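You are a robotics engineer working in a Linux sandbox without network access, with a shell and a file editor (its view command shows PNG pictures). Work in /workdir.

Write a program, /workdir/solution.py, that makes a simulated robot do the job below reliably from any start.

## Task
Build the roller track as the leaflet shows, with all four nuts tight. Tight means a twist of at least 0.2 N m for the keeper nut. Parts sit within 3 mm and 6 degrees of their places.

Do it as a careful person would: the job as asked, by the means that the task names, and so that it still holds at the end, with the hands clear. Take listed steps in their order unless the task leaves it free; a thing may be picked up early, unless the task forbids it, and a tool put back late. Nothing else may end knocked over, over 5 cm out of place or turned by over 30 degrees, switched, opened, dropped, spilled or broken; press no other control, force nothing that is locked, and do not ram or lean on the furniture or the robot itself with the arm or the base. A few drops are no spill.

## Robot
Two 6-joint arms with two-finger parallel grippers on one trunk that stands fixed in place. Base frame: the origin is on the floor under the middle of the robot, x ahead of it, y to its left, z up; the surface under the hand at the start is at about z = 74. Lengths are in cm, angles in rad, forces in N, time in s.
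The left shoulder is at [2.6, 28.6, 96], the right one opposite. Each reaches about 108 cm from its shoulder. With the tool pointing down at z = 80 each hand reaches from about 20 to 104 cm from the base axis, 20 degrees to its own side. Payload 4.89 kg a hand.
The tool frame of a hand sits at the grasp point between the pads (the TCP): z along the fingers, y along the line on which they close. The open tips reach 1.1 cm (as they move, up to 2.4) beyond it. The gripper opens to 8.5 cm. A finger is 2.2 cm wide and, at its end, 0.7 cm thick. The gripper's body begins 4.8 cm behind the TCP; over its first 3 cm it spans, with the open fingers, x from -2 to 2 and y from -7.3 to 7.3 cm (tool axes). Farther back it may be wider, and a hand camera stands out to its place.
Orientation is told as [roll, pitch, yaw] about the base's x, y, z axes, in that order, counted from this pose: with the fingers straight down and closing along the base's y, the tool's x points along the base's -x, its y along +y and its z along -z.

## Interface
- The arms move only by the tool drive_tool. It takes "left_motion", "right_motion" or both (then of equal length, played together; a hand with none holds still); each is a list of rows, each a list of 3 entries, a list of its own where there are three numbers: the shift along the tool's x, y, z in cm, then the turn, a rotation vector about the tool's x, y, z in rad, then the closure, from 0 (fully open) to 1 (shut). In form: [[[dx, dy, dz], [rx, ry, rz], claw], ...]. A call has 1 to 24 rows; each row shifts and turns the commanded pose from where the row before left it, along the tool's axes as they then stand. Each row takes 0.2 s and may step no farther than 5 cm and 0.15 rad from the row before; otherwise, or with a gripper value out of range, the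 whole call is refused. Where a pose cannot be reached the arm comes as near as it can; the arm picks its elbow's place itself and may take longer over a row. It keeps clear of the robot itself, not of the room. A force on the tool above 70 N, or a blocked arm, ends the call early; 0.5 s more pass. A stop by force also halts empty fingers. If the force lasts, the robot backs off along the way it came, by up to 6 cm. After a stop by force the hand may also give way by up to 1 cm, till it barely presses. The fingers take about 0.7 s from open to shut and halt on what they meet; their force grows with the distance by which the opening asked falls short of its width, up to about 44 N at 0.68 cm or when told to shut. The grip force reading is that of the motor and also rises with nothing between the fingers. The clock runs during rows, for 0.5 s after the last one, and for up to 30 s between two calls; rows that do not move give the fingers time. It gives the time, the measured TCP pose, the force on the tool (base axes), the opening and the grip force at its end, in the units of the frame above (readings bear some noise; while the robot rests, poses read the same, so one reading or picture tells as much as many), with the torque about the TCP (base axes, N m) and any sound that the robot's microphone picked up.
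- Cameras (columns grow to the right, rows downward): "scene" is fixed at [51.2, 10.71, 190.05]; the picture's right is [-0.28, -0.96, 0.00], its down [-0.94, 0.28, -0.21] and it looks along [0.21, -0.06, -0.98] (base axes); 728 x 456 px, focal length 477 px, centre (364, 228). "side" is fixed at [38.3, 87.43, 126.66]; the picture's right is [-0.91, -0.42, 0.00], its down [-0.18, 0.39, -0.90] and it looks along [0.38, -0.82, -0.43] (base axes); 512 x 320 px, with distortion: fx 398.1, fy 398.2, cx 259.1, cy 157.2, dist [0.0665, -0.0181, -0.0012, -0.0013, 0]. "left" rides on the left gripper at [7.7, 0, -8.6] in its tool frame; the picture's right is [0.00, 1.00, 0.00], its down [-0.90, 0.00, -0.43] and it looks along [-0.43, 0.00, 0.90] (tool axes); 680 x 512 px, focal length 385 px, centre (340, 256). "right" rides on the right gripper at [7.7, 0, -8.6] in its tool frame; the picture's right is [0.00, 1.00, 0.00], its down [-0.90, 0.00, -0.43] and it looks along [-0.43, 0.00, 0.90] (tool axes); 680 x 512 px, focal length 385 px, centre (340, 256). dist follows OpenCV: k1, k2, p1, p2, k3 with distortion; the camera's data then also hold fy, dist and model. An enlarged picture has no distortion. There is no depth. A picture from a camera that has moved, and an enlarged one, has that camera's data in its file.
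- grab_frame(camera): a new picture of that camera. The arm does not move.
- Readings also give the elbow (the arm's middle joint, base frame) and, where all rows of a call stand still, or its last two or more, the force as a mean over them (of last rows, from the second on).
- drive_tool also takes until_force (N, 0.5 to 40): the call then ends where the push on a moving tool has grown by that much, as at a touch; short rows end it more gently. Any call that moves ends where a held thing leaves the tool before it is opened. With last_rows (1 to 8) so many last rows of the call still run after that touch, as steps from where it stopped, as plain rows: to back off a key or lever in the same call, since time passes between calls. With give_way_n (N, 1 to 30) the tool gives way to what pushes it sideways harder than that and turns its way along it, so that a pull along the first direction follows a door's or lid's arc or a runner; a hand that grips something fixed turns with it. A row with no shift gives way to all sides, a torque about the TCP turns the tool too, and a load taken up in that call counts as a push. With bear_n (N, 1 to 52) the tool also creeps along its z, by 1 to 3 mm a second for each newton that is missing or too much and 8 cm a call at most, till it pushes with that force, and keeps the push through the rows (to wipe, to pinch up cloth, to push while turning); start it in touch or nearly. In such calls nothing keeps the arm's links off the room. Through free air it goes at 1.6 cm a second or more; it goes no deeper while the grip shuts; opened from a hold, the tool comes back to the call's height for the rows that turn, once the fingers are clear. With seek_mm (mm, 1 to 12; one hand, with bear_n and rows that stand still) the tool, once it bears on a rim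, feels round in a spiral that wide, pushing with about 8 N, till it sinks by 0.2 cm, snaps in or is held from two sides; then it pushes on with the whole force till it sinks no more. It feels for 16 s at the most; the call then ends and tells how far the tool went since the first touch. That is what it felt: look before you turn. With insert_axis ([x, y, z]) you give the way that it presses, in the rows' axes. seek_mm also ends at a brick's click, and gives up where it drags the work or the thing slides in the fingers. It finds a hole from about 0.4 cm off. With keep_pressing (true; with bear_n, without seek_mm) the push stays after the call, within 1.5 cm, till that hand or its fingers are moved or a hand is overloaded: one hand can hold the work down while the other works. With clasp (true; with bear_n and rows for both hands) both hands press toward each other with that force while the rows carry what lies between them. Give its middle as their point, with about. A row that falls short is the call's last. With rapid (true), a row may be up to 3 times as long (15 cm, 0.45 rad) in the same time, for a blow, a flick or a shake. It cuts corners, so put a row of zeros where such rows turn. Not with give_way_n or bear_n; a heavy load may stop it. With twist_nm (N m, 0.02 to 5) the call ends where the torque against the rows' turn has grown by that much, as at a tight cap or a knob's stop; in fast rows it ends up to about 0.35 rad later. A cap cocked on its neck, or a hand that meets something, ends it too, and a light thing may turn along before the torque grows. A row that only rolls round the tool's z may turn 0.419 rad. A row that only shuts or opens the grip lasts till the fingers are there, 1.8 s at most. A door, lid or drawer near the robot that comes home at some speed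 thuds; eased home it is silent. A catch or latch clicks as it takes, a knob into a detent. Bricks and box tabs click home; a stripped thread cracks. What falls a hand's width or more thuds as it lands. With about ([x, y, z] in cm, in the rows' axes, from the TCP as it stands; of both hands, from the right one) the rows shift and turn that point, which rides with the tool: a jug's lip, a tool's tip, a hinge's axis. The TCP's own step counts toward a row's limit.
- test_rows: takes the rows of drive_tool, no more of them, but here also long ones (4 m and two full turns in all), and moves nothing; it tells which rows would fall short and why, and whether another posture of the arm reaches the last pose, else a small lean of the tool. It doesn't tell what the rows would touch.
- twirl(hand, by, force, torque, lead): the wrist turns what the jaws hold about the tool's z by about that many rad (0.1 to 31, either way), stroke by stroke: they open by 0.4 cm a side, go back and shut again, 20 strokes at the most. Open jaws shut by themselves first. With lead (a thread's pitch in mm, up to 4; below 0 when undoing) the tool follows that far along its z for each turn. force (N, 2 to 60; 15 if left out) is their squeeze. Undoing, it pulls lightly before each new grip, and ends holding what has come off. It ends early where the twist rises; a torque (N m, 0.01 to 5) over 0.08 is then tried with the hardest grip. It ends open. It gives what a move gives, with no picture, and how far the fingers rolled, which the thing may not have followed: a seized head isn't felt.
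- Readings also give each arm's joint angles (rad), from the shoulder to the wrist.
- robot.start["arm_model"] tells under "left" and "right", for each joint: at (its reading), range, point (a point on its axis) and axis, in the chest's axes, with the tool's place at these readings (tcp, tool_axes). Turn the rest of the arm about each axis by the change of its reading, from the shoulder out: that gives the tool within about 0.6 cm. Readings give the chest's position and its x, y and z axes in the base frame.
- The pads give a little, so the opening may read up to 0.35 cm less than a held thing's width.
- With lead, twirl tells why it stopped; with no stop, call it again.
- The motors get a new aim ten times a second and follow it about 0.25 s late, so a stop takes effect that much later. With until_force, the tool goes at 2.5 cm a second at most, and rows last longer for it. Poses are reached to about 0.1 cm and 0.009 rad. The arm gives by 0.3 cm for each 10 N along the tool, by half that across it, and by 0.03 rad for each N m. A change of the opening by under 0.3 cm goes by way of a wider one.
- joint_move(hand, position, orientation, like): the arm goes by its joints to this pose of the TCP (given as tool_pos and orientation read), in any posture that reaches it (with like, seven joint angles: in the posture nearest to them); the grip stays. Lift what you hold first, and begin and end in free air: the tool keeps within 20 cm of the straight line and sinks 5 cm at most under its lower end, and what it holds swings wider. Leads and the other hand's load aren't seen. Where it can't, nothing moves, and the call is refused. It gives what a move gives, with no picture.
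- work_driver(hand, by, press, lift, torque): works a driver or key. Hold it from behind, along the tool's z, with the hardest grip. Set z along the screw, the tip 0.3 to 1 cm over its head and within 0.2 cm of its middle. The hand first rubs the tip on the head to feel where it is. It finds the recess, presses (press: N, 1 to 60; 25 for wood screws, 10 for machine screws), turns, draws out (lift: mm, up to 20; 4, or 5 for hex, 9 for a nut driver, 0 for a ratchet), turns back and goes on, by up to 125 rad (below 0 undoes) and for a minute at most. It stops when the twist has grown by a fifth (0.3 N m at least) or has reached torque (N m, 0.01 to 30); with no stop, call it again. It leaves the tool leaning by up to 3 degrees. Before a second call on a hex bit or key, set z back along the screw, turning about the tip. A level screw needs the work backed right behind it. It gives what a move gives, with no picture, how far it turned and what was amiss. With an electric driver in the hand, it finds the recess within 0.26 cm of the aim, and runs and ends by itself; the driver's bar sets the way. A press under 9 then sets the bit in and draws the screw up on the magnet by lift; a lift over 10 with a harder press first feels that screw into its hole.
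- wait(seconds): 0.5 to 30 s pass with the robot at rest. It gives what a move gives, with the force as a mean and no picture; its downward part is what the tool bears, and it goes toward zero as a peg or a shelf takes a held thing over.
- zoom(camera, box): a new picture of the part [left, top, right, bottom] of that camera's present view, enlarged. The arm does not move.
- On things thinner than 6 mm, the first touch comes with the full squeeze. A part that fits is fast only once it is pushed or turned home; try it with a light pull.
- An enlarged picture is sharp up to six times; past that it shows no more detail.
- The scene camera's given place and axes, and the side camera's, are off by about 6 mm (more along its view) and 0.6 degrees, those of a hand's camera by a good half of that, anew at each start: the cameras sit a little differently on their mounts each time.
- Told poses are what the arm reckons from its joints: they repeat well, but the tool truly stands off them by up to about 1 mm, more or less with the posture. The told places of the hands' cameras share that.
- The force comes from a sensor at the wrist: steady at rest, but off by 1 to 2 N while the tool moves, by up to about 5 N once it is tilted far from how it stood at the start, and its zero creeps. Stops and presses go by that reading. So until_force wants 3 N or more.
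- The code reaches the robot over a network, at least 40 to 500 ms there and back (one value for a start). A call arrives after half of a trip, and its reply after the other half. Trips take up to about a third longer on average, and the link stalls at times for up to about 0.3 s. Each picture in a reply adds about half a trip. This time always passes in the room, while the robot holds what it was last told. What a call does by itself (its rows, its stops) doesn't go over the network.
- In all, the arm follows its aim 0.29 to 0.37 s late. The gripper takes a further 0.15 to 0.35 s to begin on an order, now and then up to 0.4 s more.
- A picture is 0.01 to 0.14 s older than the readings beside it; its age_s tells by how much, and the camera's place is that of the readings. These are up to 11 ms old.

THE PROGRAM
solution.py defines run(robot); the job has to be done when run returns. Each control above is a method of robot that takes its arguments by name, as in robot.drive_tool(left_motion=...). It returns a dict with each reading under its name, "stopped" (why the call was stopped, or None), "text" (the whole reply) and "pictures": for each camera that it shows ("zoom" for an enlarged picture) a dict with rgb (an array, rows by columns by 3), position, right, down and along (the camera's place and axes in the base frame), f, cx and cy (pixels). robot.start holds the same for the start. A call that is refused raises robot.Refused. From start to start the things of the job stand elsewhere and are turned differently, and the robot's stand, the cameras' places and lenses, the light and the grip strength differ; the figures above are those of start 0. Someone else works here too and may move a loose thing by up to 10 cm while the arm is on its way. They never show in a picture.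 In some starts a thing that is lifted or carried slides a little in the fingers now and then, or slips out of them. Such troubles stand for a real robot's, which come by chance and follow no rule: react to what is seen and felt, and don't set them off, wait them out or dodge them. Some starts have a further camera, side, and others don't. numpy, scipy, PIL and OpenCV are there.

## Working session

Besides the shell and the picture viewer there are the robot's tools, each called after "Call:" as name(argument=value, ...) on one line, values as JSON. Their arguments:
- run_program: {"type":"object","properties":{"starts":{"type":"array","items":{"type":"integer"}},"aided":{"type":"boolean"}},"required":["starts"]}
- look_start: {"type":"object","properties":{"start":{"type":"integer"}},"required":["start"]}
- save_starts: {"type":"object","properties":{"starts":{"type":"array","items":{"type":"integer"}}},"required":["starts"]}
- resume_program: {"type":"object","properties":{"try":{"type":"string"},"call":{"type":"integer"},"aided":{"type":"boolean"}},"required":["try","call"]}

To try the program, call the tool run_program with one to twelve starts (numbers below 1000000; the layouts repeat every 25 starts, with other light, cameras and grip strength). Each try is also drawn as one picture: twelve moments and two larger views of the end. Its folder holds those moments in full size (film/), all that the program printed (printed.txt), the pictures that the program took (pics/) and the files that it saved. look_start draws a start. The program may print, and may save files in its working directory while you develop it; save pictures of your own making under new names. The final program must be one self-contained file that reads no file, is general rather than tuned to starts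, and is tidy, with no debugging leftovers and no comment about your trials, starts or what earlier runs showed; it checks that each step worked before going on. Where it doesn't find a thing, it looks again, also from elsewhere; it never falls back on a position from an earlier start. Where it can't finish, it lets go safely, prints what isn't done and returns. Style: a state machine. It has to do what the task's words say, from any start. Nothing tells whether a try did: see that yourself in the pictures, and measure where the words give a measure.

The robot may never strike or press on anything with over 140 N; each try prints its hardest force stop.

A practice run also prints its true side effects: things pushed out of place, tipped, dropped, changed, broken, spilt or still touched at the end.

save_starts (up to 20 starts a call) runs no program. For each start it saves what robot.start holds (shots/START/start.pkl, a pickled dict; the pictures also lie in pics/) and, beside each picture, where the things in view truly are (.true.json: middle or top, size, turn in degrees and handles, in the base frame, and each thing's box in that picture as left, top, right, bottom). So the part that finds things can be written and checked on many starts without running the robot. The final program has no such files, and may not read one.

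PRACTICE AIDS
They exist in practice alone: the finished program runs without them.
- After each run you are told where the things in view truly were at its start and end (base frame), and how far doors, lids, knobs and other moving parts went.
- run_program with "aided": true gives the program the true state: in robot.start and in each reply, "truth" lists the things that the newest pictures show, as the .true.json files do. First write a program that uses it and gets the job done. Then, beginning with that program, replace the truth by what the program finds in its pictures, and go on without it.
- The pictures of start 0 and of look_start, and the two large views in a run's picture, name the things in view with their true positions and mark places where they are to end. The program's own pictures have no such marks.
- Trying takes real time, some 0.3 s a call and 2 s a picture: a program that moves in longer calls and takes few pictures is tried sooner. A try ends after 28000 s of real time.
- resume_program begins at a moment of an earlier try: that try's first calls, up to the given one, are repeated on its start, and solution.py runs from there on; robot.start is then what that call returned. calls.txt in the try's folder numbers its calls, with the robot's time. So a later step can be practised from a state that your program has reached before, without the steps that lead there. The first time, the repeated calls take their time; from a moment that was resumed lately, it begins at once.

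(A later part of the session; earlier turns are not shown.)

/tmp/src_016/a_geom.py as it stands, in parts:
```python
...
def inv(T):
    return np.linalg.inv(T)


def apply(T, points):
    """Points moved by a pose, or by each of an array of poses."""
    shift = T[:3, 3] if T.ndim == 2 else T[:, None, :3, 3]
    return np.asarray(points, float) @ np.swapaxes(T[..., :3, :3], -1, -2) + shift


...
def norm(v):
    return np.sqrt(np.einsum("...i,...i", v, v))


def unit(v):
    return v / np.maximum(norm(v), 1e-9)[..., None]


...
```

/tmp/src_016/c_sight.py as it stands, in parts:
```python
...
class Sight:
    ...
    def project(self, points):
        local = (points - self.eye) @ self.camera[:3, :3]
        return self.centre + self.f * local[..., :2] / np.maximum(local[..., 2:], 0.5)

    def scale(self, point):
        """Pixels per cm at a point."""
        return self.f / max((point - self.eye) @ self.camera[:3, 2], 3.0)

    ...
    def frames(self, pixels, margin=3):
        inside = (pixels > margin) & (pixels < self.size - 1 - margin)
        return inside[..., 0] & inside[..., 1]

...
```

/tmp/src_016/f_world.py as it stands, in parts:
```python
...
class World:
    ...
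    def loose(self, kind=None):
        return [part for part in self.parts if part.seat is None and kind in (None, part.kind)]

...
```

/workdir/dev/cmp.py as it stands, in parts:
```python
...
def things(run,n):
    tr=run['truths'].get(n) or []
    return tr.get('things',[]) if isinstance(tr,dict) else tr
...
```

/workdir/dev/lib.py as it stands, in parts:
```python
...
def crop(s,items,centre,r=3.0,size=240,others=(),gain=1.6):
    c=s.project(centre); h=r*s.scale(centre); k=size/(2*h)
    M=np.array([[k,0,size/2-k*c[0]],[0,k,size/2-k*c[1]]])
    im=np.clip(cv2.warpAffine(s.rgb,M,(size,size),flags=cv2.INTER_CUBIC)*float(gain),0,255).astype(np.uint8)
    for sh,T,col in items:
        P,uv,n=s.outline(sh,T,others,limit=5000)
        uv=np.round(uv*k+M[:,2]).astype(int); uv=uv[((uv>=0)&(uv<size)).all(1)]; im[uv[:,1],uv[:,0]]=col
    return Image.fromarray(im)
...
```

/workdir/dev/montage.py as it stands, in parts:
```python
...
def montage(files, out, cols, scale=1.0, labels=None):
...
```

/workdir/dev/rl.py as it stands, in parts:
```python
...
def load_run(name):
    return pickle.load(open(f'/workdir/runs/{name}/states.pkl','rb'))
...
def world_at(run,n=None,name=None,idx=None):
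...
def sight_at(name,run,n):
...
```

Call:
run_program(starts=[128,131,134,135,138,139,140,142], aided=true)

```text
start 128: the program ran to its end; ended at 732 s after 309 calls; force stops 0; side effects: none; picture: runs/016_start128/film.png
truly, at the start (base frame, cm): bearing block middle [97.2, -21.6, 75.1], turned 149.0 degrees; bearing block middle [80.0, -26.0, 75.1], turned 112.0 degrees; bearing block middle [72.8, -37.8, 75.1], turned 1.0 degrees; bearing block middle [69.0, -14.1, 75.1], turned -95.0 degrees; bearing block middle [76.0, -42.3, 75.1], turned -160.0 degrees; bearing block middle [74.1, -25.5, 75.1], turned -115.0 degrees; track roller middle [95.0, 24.2, 75.9], turned -51.0 degrees; track roller middle [78.1, 32.9, 76.3], turned -88.0 degrees; track roller middle [70.5, 49.1, 75.9], turned -162.0 degrees; keeper bar middle [65.5, 0.0, 74.5], turned -90.0 degrees; guide roller middle [65.6, 25.5, 76.0], turned -142.0 degrees; keeper bar middle [73.0, -0.6, 74.5], turned -92.0 degrees; guide roller middle [75.2, 23.8, 76.0], turned 179.0 degrees; length stop middle [83.7, -50.2, 77.7], turned 90.0 degrees; keeper nut middle [91.1, -34.4, 74.8], turned 71.0 degrees; keeper nut middle [85.3, -44.3, 74.8], turned 44.0 degrees
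truly, at the end (base frame, cm): bearing block middle [91.4, 0.0, 77.9], turned 90.0 degrees; bearing block middle [91.4, 7.5, 77.9], turned 90.0 degrees; bearing block middle [91.4, -7.5, 77.9], turned 90.0 degrees; bearing block middle [69.0, -14.2, 75.1], turned -95.0 degrees; bearing block middle [78.6, 7.5, 77.9], turned 90.0 degrees; bearing block middle [78.6, -7.5, 77.9], turned 91.0 degrees; track roller middle [95.0, 24.2, 75.9], turned -51.0 degrees; track roller middle [78.1, 32.9, 76.3], turned -88.0 degrees; track roller middle [70.5, 49.1, 75.9], turned -162.0 degrees; keeper bar middle [65.5, 0.0, 74.5], turned -90.0 degrees; guide roller middle [65.6, 25.5, 76.0], turned -142.0 degrees; keeper bar middle [73.3, -8.9, 77.5], turned -129.0 degrees; guide roller middle [75.2, 23.8, 76.0], turned 179.0 degrees; length stop middle [83.7, -50.2, 77.7], turned 90.0 degrees; keeper nut middle [91.1, -34.4, 74.8], turned 71.0 degrees; keeper nut middle [85.3, -44.3, 74.8], turned 44.0 degrees
Not done: 1 of the bearing blocks not in place.
Not done: 3 of the track rollers not in place.
Not done: 2 of the keeper bars not in place.
Not done: 4 of the keeper nuts not in place.
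Not done: 2 of the guide rollers not in place.
Not done: 1 of the length stops not in place.
 | slips 3
clock 731.6 calls 309 placed 5

start 131: the program ran to its end; ended at 1502 s after 494 calls; force stops 0; side effects: none; picture: runs/016_start131/film.png
truly, at the start (base frame, cm): bearing block middle [68.9, -59.7, 75.1], turned -115.0 degrees; bearing block middle [69.2, -30.8, 75.1], turned 107.0 degrees; bearing block middle [76.2, -31.9, 75.1], turned 107.0 degrees; bearing block middle [84.0, -29.1, 75.1], turned 143.0 degrees; bearing block middle [96.8, -8.0, 75.1], turned -76.0 degrees; bearing block middle [96.8, -41.9, 75.1], turned -53.0 degrees; track roller middle [71.9, 22.0, 75.9], turned -89.0 degrees; track roller middle [102.6, 30.3, 75.9], turned 170.0 degrees; track roller middle [89.3, 46.8, 75.9], turned -134.0 degrees; keeper bar middle [65.6, -1.5, 74.5], turned -91.0 degrees; guide roller middle [100.1, 5.7, 76.0], turned 78.0 degrees; keeper bar middle [71.7, -3.1, 74.5], turned -90.0 degrees; guide roller middle [76.0, 28.2, 76.0], turned 62.0 degrees; length stop middle [88.7, -39.2, 77.7], turned 77.0 degrees; keeper nut middle [70.6, -49.5, 74.8], turned -9.0 degrees; keeper nut middle [67.6, -37.4, 74.8], turned -21.0 degrees
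truly, at the end (base frame, cm): bearing block middle [78.6, -5.0, 77.9], turned -90.0 degrees; bearing block middle [78.6, 2.5, 77.9], turned 90.0 degrees; bearing block middle [91.4, -5.0, 77.9], turned 90.0 degrees; bearing block middle [91.4, -12.5, 77.9], turned 90.0 degrees; bearing block middle [91.4, 2.5, 77.9], turned -90.0 degrees; bearing block middle [78.6, -12.5, 77.9], turned -90.0 degrees; track roller middle [85.0, -12.4, 78.4], turned -90.0 degrees; track roller middle [85.1, 2.5, 78.4], turned 90.0 degrees; track roller middle [85.0, -5.0, 78.4], turned -90.0 degrees; keeper bar middle [78.6, -5.0, 79.5], turned -90.0 degrees; guide roller middle [100.1, 5.7, 76.0], turned 78.0 degrees; keeper bar middle [91.4, -5.0, 79.5], turned -90.0 degrees; guide roller middle [76.0, 28.2, 76.0], turned 62.0 degrees; length stop middle [88.7, -39.2, 77.7], turned 77.0 degrees; keeper nut middle [78.6, -17.0, 80.7], turned 21.0 degrees; keeper nut middle [78.6, 7.0, 80.7], turned -80.0 degrees
Not done: 1 of the keeper nuts not in place.
Not done: 2 of the guide rollers not in place.
Not done: 1 of the length stops not in place.
 | slips 4
clock 1501.9 calls 494 placed 14

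start 134: the program ran to its end; ended at 2168 s after 699 calls; force stops 0; side effects: none; picture: runs/016_start134/film.png
truly, at the start (base frame, cm): bearing block middle [98.1, 0.1, 75.1], turned 173.0 degrees; bearing block middle [71.6, -37.5, 75.1], turned -27.0 degrees; bearing block middle [100.0, -23.6, 75.1], turned 75.0 degrees; bearing block middle [79.5, -33.0, 75.1], turned 15.0 degrees; bearing block middle [66.1, -30.8, 75.1], turned -122.0 degrees; bearing block middle [98.3, -5.3, 75.1], turned 85.0 degrees; track roller middle [102.5, 8.9, 75.9], turned 151.0 degrees; track roller middle [71.8, 35.3, 75.9], turned -72.0 degrees; track roller middle [94.9, 38.2, 75.9], turned -168.0 degrees; keeper bar middle [65.5, 10.8, 74.5], turned -95.0 degrees; guide roller middle [74.4, 23.7, 76.0], turned 3.0 degrees; keeper bar middle [70.8, -6.7, 74.5], turned -90.0 degrees; guide roller middle [92.0, 50.4, 76.0], turned -15.0 degrees; length stop middle [72.5, -26.6, 77.7], turned -11.0 degrees; keeper nut middle [85.3, -46.4, 74.8], turned 92.0 degrees; keeper nut middle [86.3, -26.7, 74.8], turned -60.0 degrees
truly, at the end (base frame, cm): bearing block middle [91.4, -7.5, 77.9], turned -90.0 degrees; bearing block middle [78.6, -7.5, 77.9], turned 90.0 degrees; bearing block middle [91.4, 7.5, 77.9], turned 90.0 degrees; bearing block middle [78.6, 0.0, 77.9], turned 90.0 degrees; bearing block middle [91.4, 0.0, 77.9], turned -91.0 degrees; bearing block middle [78.6, 7.5, 77.9], turned 90.0 degrees; track roller middle [85.2, 7.4, 78.4], turned 90.0 degrees; track roller middle [85.1, -7.5, 78.4], turned -90.0 degrees; track roller middle [85.2, 0.0, 78.4], turned -90.0 degrees; keeper bar middle [78.5, 0.1, 79.5], turned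 -90.0 degrees; guide roller middle [88.4, 16.5, 80.0], turned 103.0 degrees; keeper bar middle [91.4, 0.0, 79.5], turned -90.0 degrees; guide roller middle [81.6, 16.5, 80.0], turned 18.0 degrees; length stop middle [85.0, -16.2, 78.7], turned -90.0 degrees; keeper nut middle [78.6, -12.0, 80.7], turned 131.0 degrees; keeper nut middle [78.6, 12.0, 80.7], turned -170.0 degrees
244 bearing block: the fingers missed it | slips 11
clock 2167.5 calls 699 placed 18

start 135: the program ran to its end; ended at 1571 s after 470 calls; force stops 0; side effects: none; picture: runs/016_start135/film.png
truly, at the start (base frame, cm): bearing block middle [92.2, -27.6, 75.1], turned 156.0 degrees; bearing block middle [68.2, -43.6, 75.1], turned 93.0 degrees; bearing block middle [87.2, -57.2, 75.1], turned 93.0 degrees; bearing block middle [99.1, -1.1, 75.1], turned -29.0 degrees; bearing block middle [78.5, -39.4, 75.1], turned -110.0 degrees; bearing block middle [80.2, -34.9, 75.1], turned -153.0 degrees; track roller middle [66.8, 27.9, 75.9], turned -21.0 degrees; track roller middle [67.8, 7.7, 75.9], turned 19.0 degrees; track roller middle [89.6, 41.0, 75.9], turned 135.0 degrees; keeper bar middle [63.7, -5.2, 74.5], turned -95.0 degrees; guide roller middle [95.9, 18.7, 76.0], turned -6.0 degrees; keeper bar middle [75.3, 17.5, 74.5], turned -98.0 degrees; guide roller middle [100.3, 13.4, 76.0], turned 123.0 degrees; length stop middle [102.1, -38.3, 77.7], turned 77.0 degrees; keeper nut middle [65.8, -25.6, 74.8], turned 24.0 degrees; keeper nut middle [70.2, -11.5, 74.8], turned -174.0 degrees
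truly, at the end (base frame, cm): bearing block middle [91.4, 2.5, 77.9], turned 91.0 degrees; bearing block middle [78.6, 2.5, 77.9], turned 91.0 degrees; bearing block middle [78.6, -12.5, 77.9], turned 90.0 degrees; bearing block middle [78.6, -5.0, 77.9], turned -90.0 degrees; bearing block middle [91.4, -12.5, 77.9], turned -90.0 degrees; bearing block middle [91.4, -5.0, 77.9], turned -90.0 degrees; track roller middle [84.9, -12.5, 78.4], turned -90.0 degrees; track roller middle [85.0, 2.5, 78.4], turned 90.0 degrees; track roller middle [85.0, -5.0, 78.4], turned 90.0 degrees; keeper bar middle [91.5, -5.0, 79.5], turned -90.0 degrees; guide roller middle [88.4, 11.5, 80.0], turned -96.0 degrees; keeper bar middle [78.6, -4.9, 79.5], turned -90.0 degrees; guide roller middle [81.6, 11.5, 80.0], turned 122.0 degrees; length stop middle [85.0, -21.2, 78.7], turned 90.0 degrees; keeper nut middle [91.4, -17.0, 80.7], turned -52.0 degrees; keeper nut middle [91.4, 7.0, 80.7], turned 141.0 degrees
 | slips 7
clock 1571.4 calls 470 placed 18

start 138: the program ran to its end; ended at 2133 s after 772 calls; force stops 0; side effects: rt guide0 on the floor; picture: runs/016_start138/film.png
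truly, at the start (base frame, cm): bearing block middle [40.8, -76.2, 75.1], turned 171.0 degrees; bearing block middle [65.5, -84.4, 75.1], turned 174.0 degrees; bearing block middle [35.0, -61.8, 75.1], turned 117.0 degrees; bearing block middle [58.6, -80.2, 75.1], turned -95.0 degrees; bearing block middle [38.7, -54.0, 75.1], turned 138.0 degrees; bearing block middle [14.8, -81.9, 75.1], turned 119.0 degrees; track roller middle [69.7, -35.1, 75.9], turned 133.0 degrees; track roller middle [100.6, -35.0, 75.9], turned -125.0 degrees; track roller middle [81.2, -14.0, 75.9], turned 13.0 degrees; keeper bar middle [60.2, -32.0, 74.5], turned 37.0 degrees; guide roller middle [90.2, -44.2, 76.0], turned 135.0 degrees; keeper bar middle [51.1, -50.5, 74.5], turned -132.0 degrees; guide roller middle [98.8, -20.3, 76.0], turned 140.0 degrees; length stop middle [22.5, -73.2, 77.7], turned 119.0 degrees; keeper nut middle [28.5, -59.9, 74.8], turned -5.0 degrees; keeper nut middle [31.1, -85.2, 74.8], turned 34.0 degrees
truly, at the end (base frame, cm): bearing block middle [62.9, -66.4, 77.9], turned -135.0 degrees; bearing block middle [73.5, -55.8, 77.9], turned -135.0 degrees; bearing block middle [59.1, -52.0, 77.9], turned -135.0 degrees; bearing block middle [64.4, -46.7, 77.9], turned -135.0 degrees; bearing block middle [68.2, -61.0, 77.9], turned -135.0 degrees; bearing block middle [53.8, -57.3, 77.9], turned -135.0 degrees; track roller middle [58.3, -61.9, 78.4], turned 45.0 degrees; track roller middle [68.9, -51.2, 78.4], turned -135.0 degrees; track roller middle [63.7, -56.6, 78.4], turned 45.0 degrees; keeper bar middle [59.2, -52.1, 79.5], turned 45.0 degrees; guide roller middle [50.8, -6.6, 1.4], turned -126.0 degrees; keeper bar middle [68.2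, -61.1, 79.5], turned -135.0 degrees; guide roller middle [72.9, -42.5, 80.0], turned 130.0 degrees; length stop middle [22.5, -73.2, 77.7], turned 119.0 degrees; keeper nut middle [76.7, -52.6, 80.7], turned 31.0 degrees; keeper nut middle [50.7, -60.5, 80.7], turned -146.0 degrees
Not done: 1 of the guide rollers not in place.
Not done: 1 of the length stops not in place.
533 keeper bar: not in its place; 1500 keeper nut: no way to it | slips 12
clock 2133.0 calls 772 placed 16

start 139: the program ran to its end; ended at 1831 s after 650 calls; force stops 0; side effects: none; picture: runs/016_start139/film.png
truly, at the start (base frame, cm): bearing block middle [78.3, -40.7, 75.1], turned 133.0 degrees; bearing block middle [83.2, -49.9, 75.1], turned 157.0 degrees; bearing block middle [79.1, -45.4, 75.1], turned -148.0 degrees; bearing block middle [85.6, -36.0, 75.1], turned -110.0 degrees; bearing block middle [62.6, -33.3, 75.1], turned 154.0 degrees; bearing block middle [64.4, -41.6, 75.1], turned -14.0 degrees; track roller middle [64.6, 11.7, 75.9], turned -8.0 degrees; track roller middle [86.5, 22.9, 76.7], turned -90.0 degrees; track roller middle [77.2, 15.7, 75.9], turned -110.0 degrees; keeper bar middle [73.4, 0.5, 74.5], turned -92.0 degrees; guide roller middle [64.8, 24.4, 76.0], turned -169.0 degrees; keeper bar middle [65.2, -14.0, 74.5], turned 86.0 degrees; guide roller middle [82.1, 38.2, 76.0], turned -162.0 degrees; length stop middle [75.9, -34.0, 77.7], turned 114.0 degrees; keeper nut middle [106.9, -31.9, 74.8], turned -115.0 degrees; keeper nut middle [98.7, -30.5, 74.8], turned 15.0 degrees
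truly, at the end (base frame, cm): bearing block middle [78.6, -17.5, 77.9], turned -90.0 degrees; bearing block middle [78.6, -10.0, 77.9], turned 90.0 degrees; bearing block middle [91.4, -10.0, 77.9], turned -90.0 degrees; bearing block middle [91.4, -2.5, 77.9], turned -90.0 degrees; bearing block middle [91.4, -17.5, 77.9], turned 90.0 degrees; bearing block middle [78.6, -2.5, 77.9], turned 90.0 degrees; track roller middle [85.1, -10.0, 78.4], turned -90.0 degrees; track roller middle [85.0, -2.6, 78.4], turned -90.0 degrees; track roller middle [85.0, -17.5, 78.4], turned -90.0 degrees; keeper bar middle [91.4, -9.9, 79.5], turned 90.0 degrees; guide roller middle [64.8, 24.4, 76.0], turned -169.0 degrees; keeper bar middle [78.6, -10.0, 79.5], turned -90.0 degrees; guide roller middle [82.1, 38.2, 76.0], turned -162.0 degrees; length stop middle [75.9, -34.0, 77.7], turned 114.0 degrees; keeper nut middle [91.4, -22.0, 80.7], turned 171.0 degrees; keeper nut middle [78.6, 2.0, 80.7], turned -52.0 degrees
Not done: 1 of the keeper nuts not in place.
Not done: 2 of the guide rollers not in place.
Not done: 1 of the length stops not in place.
 | slips 10
clock 1830.9 calls 650 placed 14

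start 140: the program ran to its end; ended at 2539 s after 832 calls; force stops 0; side effects: none; picture: runs/016_start140/film.png
truly, at the start (base frame, cm): bearing block middle [88.5, -42.0, 75.1], turned -122.0 degrees; bearing block middle [68.7, -20.7, 75.1], turned -89.0 degrees; bearing block middle [82.5, -35.5, 75.1], turned 96.0 degrees; bearing block middle [69.8, -33.5, 75.1], turned -81.0 degrees; bearing block middle [73.3, -20.2, 75.1], turned -3.0 degrees; bearing block middle [72.3, -49.7, 75.1], turned 127.0 degrees; track roller middle [86.5, 25.4, 76.7], turned -90.0 degrees; track roller middle [86.5, 32.9, 76.7], turned -90.0 degrees; track roller middle [76.8, 45.3, 75.9], turned -54.0 degrees; keeper bar middle [66.8, 0.3, 74.5], turned -93.0 degrees; guide roller middle [96.4, 17.9, 76.0], turned 120.0 degrees; keeper bar middle [72.6, -2.2, 74.5], turned -89.0 degrees; guide roller middle [72.4, 18.8, 76.0], turned 32.0 degrees; length stop middle [75.7, -31.7, 77.7], turned 178.0 degrees; keeper nut middle [97.7, -4.7, 74.8], turned 36.0 degrees; keeper nut middle [61.5, -8.1, 74.8], turned -109.0 degrees
truly, at the end (base frame, cm): bearing block middle [78.6, -7.5, 77.9], turned -90.0 degrees; bearing block middle [91.4, 0.0, 77.9], turned -90.0 degrees; bearing block middle [91.4, -7.5, 77.9], turned 90.0 degrees; bearing block middle [78.6, 0.0, 77.9], turned -90.0 degrees; bearing block middle [91.4, 7.5, 77.9], turned 90.0 degrees; bearing block middle [78.6, 7.5, 77.9], turned 90.0 degrees; track roller middle [84.9, -7.5, 78.4], turned -90.0 degrees; track roller middle [85.1, 0.0, 78.4], turned -90.0 degrees; track roller middle [85.0, 7.4, 78.4], turned -90.0 degrees; keeper bar middle [91.4, 0.1, 79.5],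 turned -90.0 degrees; guide roller middle [96.4, 17.9, 76.0], turned 120.0 degrees; keeper bar middle [78.6, 0.0, 79.5], turned 90.0 degrees; guide roller middle [72.4, 18.8, 76.0], turned 32.0 degrees; length stop middle [75.7, -31.7, 77.7], turned 178.0 degrees; keeper nut middle [91.4, 12.0, 80.7], turned 84.0 degrees; keeper nut middle [78.6, 12.0, 80.7], turned -152.0 degrees
Not done: 1 of the keeper nuts not in place.
Not done: 2 of the guide rollers not in place.
Not done: 1 of the length stops not in place.
1522 keeper nut: not where it was; 1624 keeper nut: not where it was; 2515 keeper nut: not where it was | slips 8
clock 2539.1 calls 832 placed 14

start 142: the program ran to its end; ended at 1671 s after 519 calls; force stops 0; side effects: none; picture: runs/016_start142/film.png
truly, at the start (base frame, cm): bearing block middle [75.0, -15.2, 75.1], turned -126.0 degrees; bearing block middle [74.2, -40.9, 75.1], turned 27.0 degrees; bearing block middle [79.5, -41.9, 75.1], turned -149.0 degrees; bearing block middle [74.8, -2.1, 75.1], turned -174.0 degrees; bearing block middle [76.8, -60.9, 75.1], turned 94.0 degrees; bearing block middle [66.9, -46.8, 75.1], turned -56.0 degrees; track roller middle [84.9, -6.4, 76.9], turned -20.0 degrees; track roller middle [72.1, 29.2, 75.9], turned 0.0 degrees; track roller middle [94.2, 40.3, 75.9], turned 77.0 degrees; keeper bar middle [65.5, -10.0, 74.5], turned -90.0 degrees; guide roller middle [76.3, 16.7, 76.0], turned 78.0 degrees; keeper bar middle [70.6, -20.1, 74.5], turned -92.0 degrees; guide roller middle [97.2, 10.8, 76.0], turned 99.0 degrees; length stop middle [99.3, -32.4, 77.7], turned 156.0 degrees; keeper nut middle [61.0, -6.2, 74.8], turned -172.0 degrees; keeper nut middle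 [78.8, -52.2, 74.8], turned -37.0 degrees
truly, at the end (base frame, cm): bearing block middle [78.6, -10.0, 77.9], turned -90.0 degrees; bearing block middle [91.4, -10.0, 77.9], turned 90.0 degrees; bearing block middle [91.4, -2.5, 77.9], turned -90.0 degrees; bearing block middle [78.6, -17.5, 77.9], turned -90.0 degrees; bearing block middle [78.6, -2.5, 77.9], turned 90.0 degrees; bearing block middle [91.4, -17.5, 77.9], turned -90.0 degrees; track roller middle [85.0, -2.5, 78.4], turned -90.0 degrees; track roller middle [84.9, -17.5, 78.4], turned -90.0 degrees; track roller middle [85.1, -9.9, 78.4], turned 90.0 degrees; keeper bar middle [78.6, -10.0, 79.5], turned -90.0 degrees; guide roller middle [88.4, 6.5, 80.0], turned -95.0 degrees; keeper bar middle [91.4, -10.1, 79.5], turned -90.0 degrees; guide roller middle [81.6, 6.5, 80.0], turned -60.0 degrees; length stop middle [85.0, -26.2, 78.7], turned -90.0 degrees; keeper nut middle [91.4, 2.0, 80.7], turned 142.0 degrees; keeper nut middle [78.6, -22.0, 80.7], turned -11.0 degrees
438 track roller: the fingers missed it | slips 8
clock 1670.5 calls 519 placed 18
```

```bash
cd /workdir; for s in 128 131 139 140 138; do echo == $s; grep -E '^\*|DROP' runs/016_start$s/trace.txt | grep -v 'slipped' | cut -c1-70 | tail -9 | sed 's/  */ /g' | tr '\n' ';'; echo; done; cd dev; export OPENBLAS_NUM_THREADS=1; python - <<'EOF'
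from cmp import *
for s,kn in ((128,'keeper bar'),(128,'bearing block'),(131,'keeper nut'),(139,'keeper nut'),(140,'keeper nut')):
    run=load_run(f'016_start{s}'); d=run['states'][-1][2]; P=inv(d['plate'])
    tr={}
    for m in sorted(run['truths'])[-30:]:
        for t in things(run,m):
            if t['name']==kn: tr[tuple(np.round(t['centre']))]=t
    print(s,kn,'est',[(apply(P,T[:3,3]).round(1).tolist(),T[2,:3].round(1).tolist()) for k,T,seat,f in d['parts'] if k==kn and seat is None])
    print('   true',[(apply(P,t['centre']).round(1).tolist(),t['tilt'],t['yaw']) for t in tr.values() if min(norm(apply(P,t['centre'])-S[:3,3]) for S in KIND[kn].seats)>0.4])
EOF
```

```text
== 128
* 71 found 18 parts; DROP keeper bar [-15.0, -16.0, 12.0];* 197 bearing block in place;* 226 bearing block in place;* 251 bearing block in place; DROP bearing block [3.0, -14.0, 12.0];* 374 bearing block in place; DROP bearing block [-17.0, 16.0, 5.0];* 503 bearing block in place;
== 131
* 447 track roller in place;* 485 keeper bar in place;* 508 keeper bar in place; DROP keeper nut [-8.0, 17.0, 12.0];* 768 keeper nut in place; DROP keeper nut [6.0, -12.0, 11.0];* 1063 keeper nut in place; DROP keeper nut [4.0, 17.0, 12.0];* 1311 keeper nut in place;
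== 139
 DROP keeper bar [-13.0, -7.0, 12.0];* 667 keeper bar in place; DROP keeper bar [-10.0, -5.0, 12.0];* 764 keeper bar in place;* 969 keeper nut in place;* 1170 keeper nut in place;* 1227 keeper nut set down on the table;* 1412 keeper nut in place; DROP keeper nut [-18.0, -9.0, 7.0];
== 140
* 737 keeper bar in place;* 936 keeper nut in place; DROP keeper nut [0.0, -20.0, 9.0]; DROP keeper nut [6.0, -12.0, 11.0];* 1207 keeper nut in place;* 1402 keeper nut in place;* 1522 keeper nut: not where it was;* 1624 keeper nut: not where it was;* 2515 keeper nut: not where it was;
== 138
* 1274 keeper nut set down on the table;* 1462 keeper nut in place;* 1487 keeper nut set down on the table;* 1500 keeper nut: no way to it;* 1556 keeper nut set down on the table;* 1746 keeper nut in place; DROP guide roller [-3.0, 17.0, 13.0]; DROP guide roller [3.0, 17.0, 13.0];* 1961 guide roller in place;
128 keeper bar est [([-19.4, -0.0, 0.5], [-0.0, 0.0, 1.0]), ([-11.6, -9.1, 3.3], [0.0, -0.1, 1.0])]
   true [([-19.5, -0.0, 0.5], 0, -90.0), ([-11.7, -8.9, 3.5], 7, -129.0)]
128 bearing block est []
   true [([-16.0, -14.2, 1.1], 0, -95.0)]
131 keeper nut est [([-3.0, 9.1, 2.1], [0.4, -0.8, 0.5])]
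   true []
139 keeper nut est [([-4.9, -10.7, 4.8], [0.1, 0.9, 0.3])]
   true []
140 keeper nut est [([9.6, -11.7, 0.7], [0.0, 0.0, 1.0])]
   true []
```

```bash
cd /workdir/dev; export OPENBLAS_NUM_THREADS=1; cat > lastv.py <<'EOF'
from rl import *
def around_views(name,place_plate,count=3,n_max=1e9,r=7,size=400,n_min=0,gain=1.5):
    run=load_run(name); w,arms,d=world_at(run,idx=max(i for i,s in enumerate(run['states']) if s[0]<=n_max)); c=apply(w.plate,place_plate)
    ss=[sight_at(name,run,l[0]) for l in [l for l in run['looks'] if n_min<=l[0]<=n_max][-26:]]
    ss=[s for s in ss if s.frames(s.project(c),30)]; ss.sort(key=lambda s:-s.scale(c)*unit(s.eye-c)[2]**3)
    return [crop(s,[(*p.body,(255,0,0)) for p in w.loose() if norm(p.place-c)<r],c,r=r,size=size,gain=gain) for s in ss[:count]],[f'{name[9:]} {s.n}' for s in ss[:count]]
if __name__=='__main__':
    ims=[];lab=[]
    for name,p in (('016_start128',(-16,-14,1)),('016_start131',(-3,9,2)),('016_start139',(-4.9,-10.7,4)),('016_start140',(9.6,-11.7,1))):
        a,b=around_views(name,p,2); ims+=a; lab+=b
    montage(ims,'m1.png',4,1,lab)
EOF
timeout 200 python lastv.py
```

```text
(no output)
```

View /workdir/dev/m1.png

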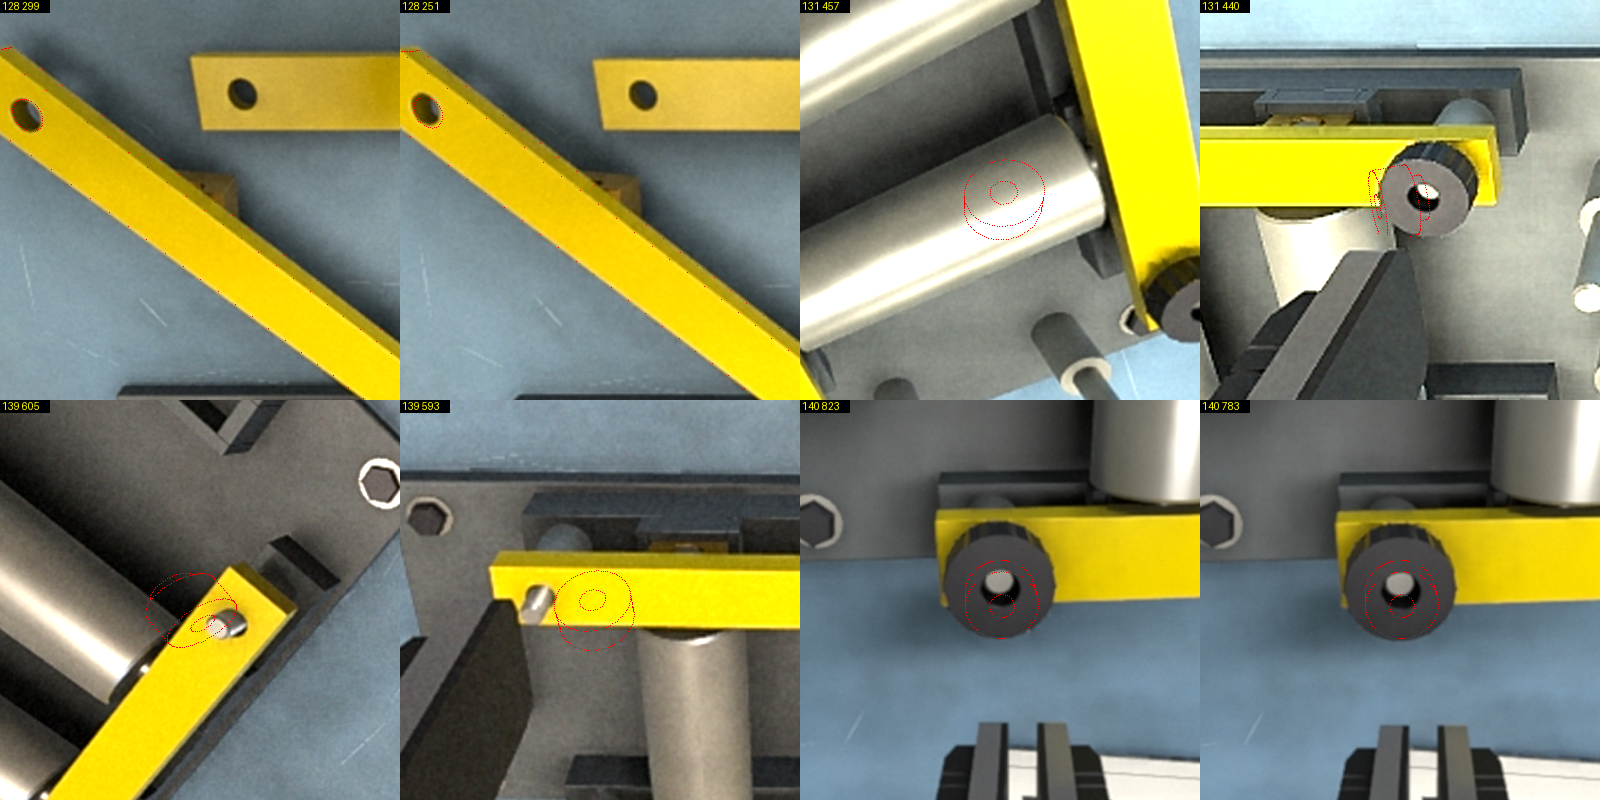

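```bash
cd /workdir/dev; export OPENBLAS_NUM_THREADS=1; timeout 200 python - <<'EOF'
from cmp import *
for s in (131,139,140):
    run=load_run(f'016_start{s}'); P=inv(run['states'][-1][2]['plate']); seen={}
    for m in sorted(run['truths']):
        for t in things(run,m):
            if t['name']=='keeper nut' and (t['centre'][2]<80): seen.setdefault(tuple(np.round(apply(P,t['centre'])).astype(int).tolist()),[]).append((m,t['tilt']))
    print(s,[(k,v[0],v[-1][0]) for k,v in seen.items()])
    for i,(n,nm,d) in enumerate(run['states']):
        if nm=='choose' and run['states'][i-1][1]=='search' and d['move'][1]=='keeper nut': print('  ',n,[(apply(P,T[:3,3]).round().astype(int).tolist(),round(T[2,2],1)) for k,T,seat,f in d['parts'] if k=='keeper nut' and seat is None].__repr__().replace('np.float64','').replace(' ',''),end=';')
    print()
EOF
ls /workdir/runs/016_start131/film
```

```text
131 [((-14, -45, 1), (3, 0), 384), ((-17, -32, 1), (3, 0), 296)]
   289 [([-14,-44,1],(1.0)),([-3,-38,1],(1.0)),([-17,-32,1],(1.0)),([-1,3,5],(0.7))];   349 [([-14,-44,1],(1.0)),([6,-12,8],(1.0)),([-18,-10,1],(1.0))];   381 [([-14,-44,1],(1.0)),([-3,9,2],(0.6))];   423 [([-3,9,2],(0.6))];   446 [([-3,9,2],(0.5))];   470 [([-3,9,2],(0.5))];   493 [([-3,9,2],(0.5))];
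139 [((22, -22, 1), (3, 0), 449), ((14, -21, 1), (3, 0), 415), ((-15, -3, 3), (453, 1), 453), ((-15, -3, 1), (459, 0), 461)]
   447 [([22,-22,1],(1.0)),([13,-28,1],(-1.0))];   514 [([4,4,7],(-1.0))];   546 [([4,5,6],(1.0))];   571 [([4,-3,6],(1.0))];   581 [([-5,-11,5],(0.3))];   602 [([-5,-11,5],(0.3))];   626 [([-5,-11,5],(0.3))];   649 [([-5,-11,5],(0.3))];
140 [((13, -5, 1), (3, 0), 273), ((-23, -8, 1), (3, 0), 442), ((-15, -16, 1), (282, 0), 366)]
   286 [([-15,-27,1],(1.0)),([-23,-8,1],(1.0)),([-21,-21,1],(1.0)),([-15,-16,1],(1.0))];   399 [([-23,-8,1],(1.0)),([-21,-21,1],(1.0)),([3,-30,1],(1.0))];   418 [([-23,-8,1],(1.0)),([-21,-21,1],(1.0)),([10,-12,1],(1.0))];   465 [([10,-12,1],(1.0))];   473 [([10,-12,1],(1.0))];   481 [([10,-12,1],(1.0))];   489 [([10,-12,1],(1.0))];   499 [([10,-12,1],(1.0))];   507 [([10,-12,1],(1.0))];   515 [([10,-12,1],(1.0))];   523 [([10,-12,1],(1.0))];   533 [([10,-12,1],(1.0))];   541 [([10,-12,1],(1.0))];   549 [([10,-12,1],(1.0))];   557 [([10,-12,1],(1.0))];   565 [([10,-12,1],(1.0))];   573 [([10,-12,1],(1.0))];   581 [([10,-12,1],(1.0))];   589 [([10,-12,1],(1.0))];   597 [([10,-12,1],(1.0))];   605 [([10,-12,1],(1.0))];   613 [([10,-12,1],(1.0))];   621 [([10,-12,1],(1.0))];   629 [([10,-12,1],(1.0))];   637 [([10,-12,1],(1.0))];   645 [([10,-12,1],(1.0))];   653 [([10,-12,1],(1.0))];   661 [([10,-12,1],(1.0))];   669 [([10,-12,1],(1.0))];   677 [([10,-12,1],(1.0))];   685 [([10,-12,1],(1.0))];   693 [([10,-12,1],(1.0))];   701 [([10,-12,1],(1.0))];   709 [([10,-12,1],(1.0))];   717 [([10,-12,1],(1.0))];   725 [([10,-12,1],(1.0))];   733 [([10,-12,1],(1.0))];   741 [([10,-12,1],(1.0))];   749 [([10,-12,1],(1.0))];   757 [([10,-12,1],(1.0))];   765 [([10,-12,1],(1.0))];   773 [([10,-12,1],(1.0))];   781 [([10,-12,1],(1.0))];   789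 [([10,-12,1],(1.0))];   797 [([10,-12,1],(1.0))];   805 [([10,-12,1],(1.0))];   813 [([10,-12,1],(1.0))];   821 [([10,-12,1],(1.0))];   831 [([10,-12,1],(1.0))];
00_0s.png
01_44s.png
02_115s.png
03_168s.png
04_232s.png
05_322s.png
06_399s.png
07_552s.png
08_881s.png
09_1137s.png
10_1342s.png
11_1502s.png
```

```bash
cd /workdir; ls; wc -l src/*.py; ls runs | tail -30; ls dev
```

```text
build.sh
dev
pics
runs
shots
solution.py
src
start0
   192 src/a_geom.py
   213 src/b_models.py
   210 src/c_sight.py
   115 src/d_find.py
   145 src/e_arm.py
   221 src/f_world.py
   349 src/g_spot.py
   304 src/h_plan.py
   457 src/i_job.py
  2206 total
011_start77
011_start79
011_start82
011_start89
011_start92
011_start93
011_start94
012_start2
012_start4
013_start75
013_start92
014_start75
015_start100
015_start101
015_start102
015_start104
015_start105
015_start107
015_start108
015_start111
015_start112
015_start116
016_start128
016_start131
016_start134
016_start135
016_start138
016_start139
016_start140
016_start142
ba.py
ba2.py
ba3.py
ba4.py
ba4_cam.pkl
ba4_tool.pkl
ba_004_start0_tool.pkl
ba_cam.pkl
ba_tool.pkl
bars.py
base.py
calib.pkl
cases.pkl
chk.py
cl.py
cmp.py
core.py
d1.pkl
d1.py
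d2.py
d3.pkl
d3.py
d4.py
d5.py
dims.py
drop.py
dry.py
e1.py
e2.py
e3.py
e4.py
ins.py
lastv.py
layouts.pkl
lib.py
m1.png
m2.png
m3.png
m_cam.png
m_tool.png
mk.py
montage.py
o1.txt
o2.txt
p1.py
p2.py
parts1.pkl
parts10.pkl
parts11.pkl
parts12.pkl
parts13.pkl
parts2.pkl
parts5.pkl
parts6.pkl
parts7.pkl
parts9.pkl
pk.py
plates.pkl
pv.py
reg.py
rl.py
s1.py
s10.py
s2.py
s3.py
s4.py
s5.py
s6.py
s7.py
s8.py
s9.py
sl.py
sv.py
svall.py
t1.py
t10.py
t11.py
t12.py
t13.py
t2.py
t3.py
t4.py
t5.py
t6.py
t7.py
t8.py
t9.py
tr.sh
trace.py
tri.py
ts.py
u1.py
u2.pkl
u2.py
u3.py
u4.py
u5.py
v1.py
v2.py
v3.py
v4.py
v5.py
w1.py
w2.py
w3.py
w4.py
w5.py
w6.py
w7.py
w8.py
w9.py
x1.py
x2.py
```

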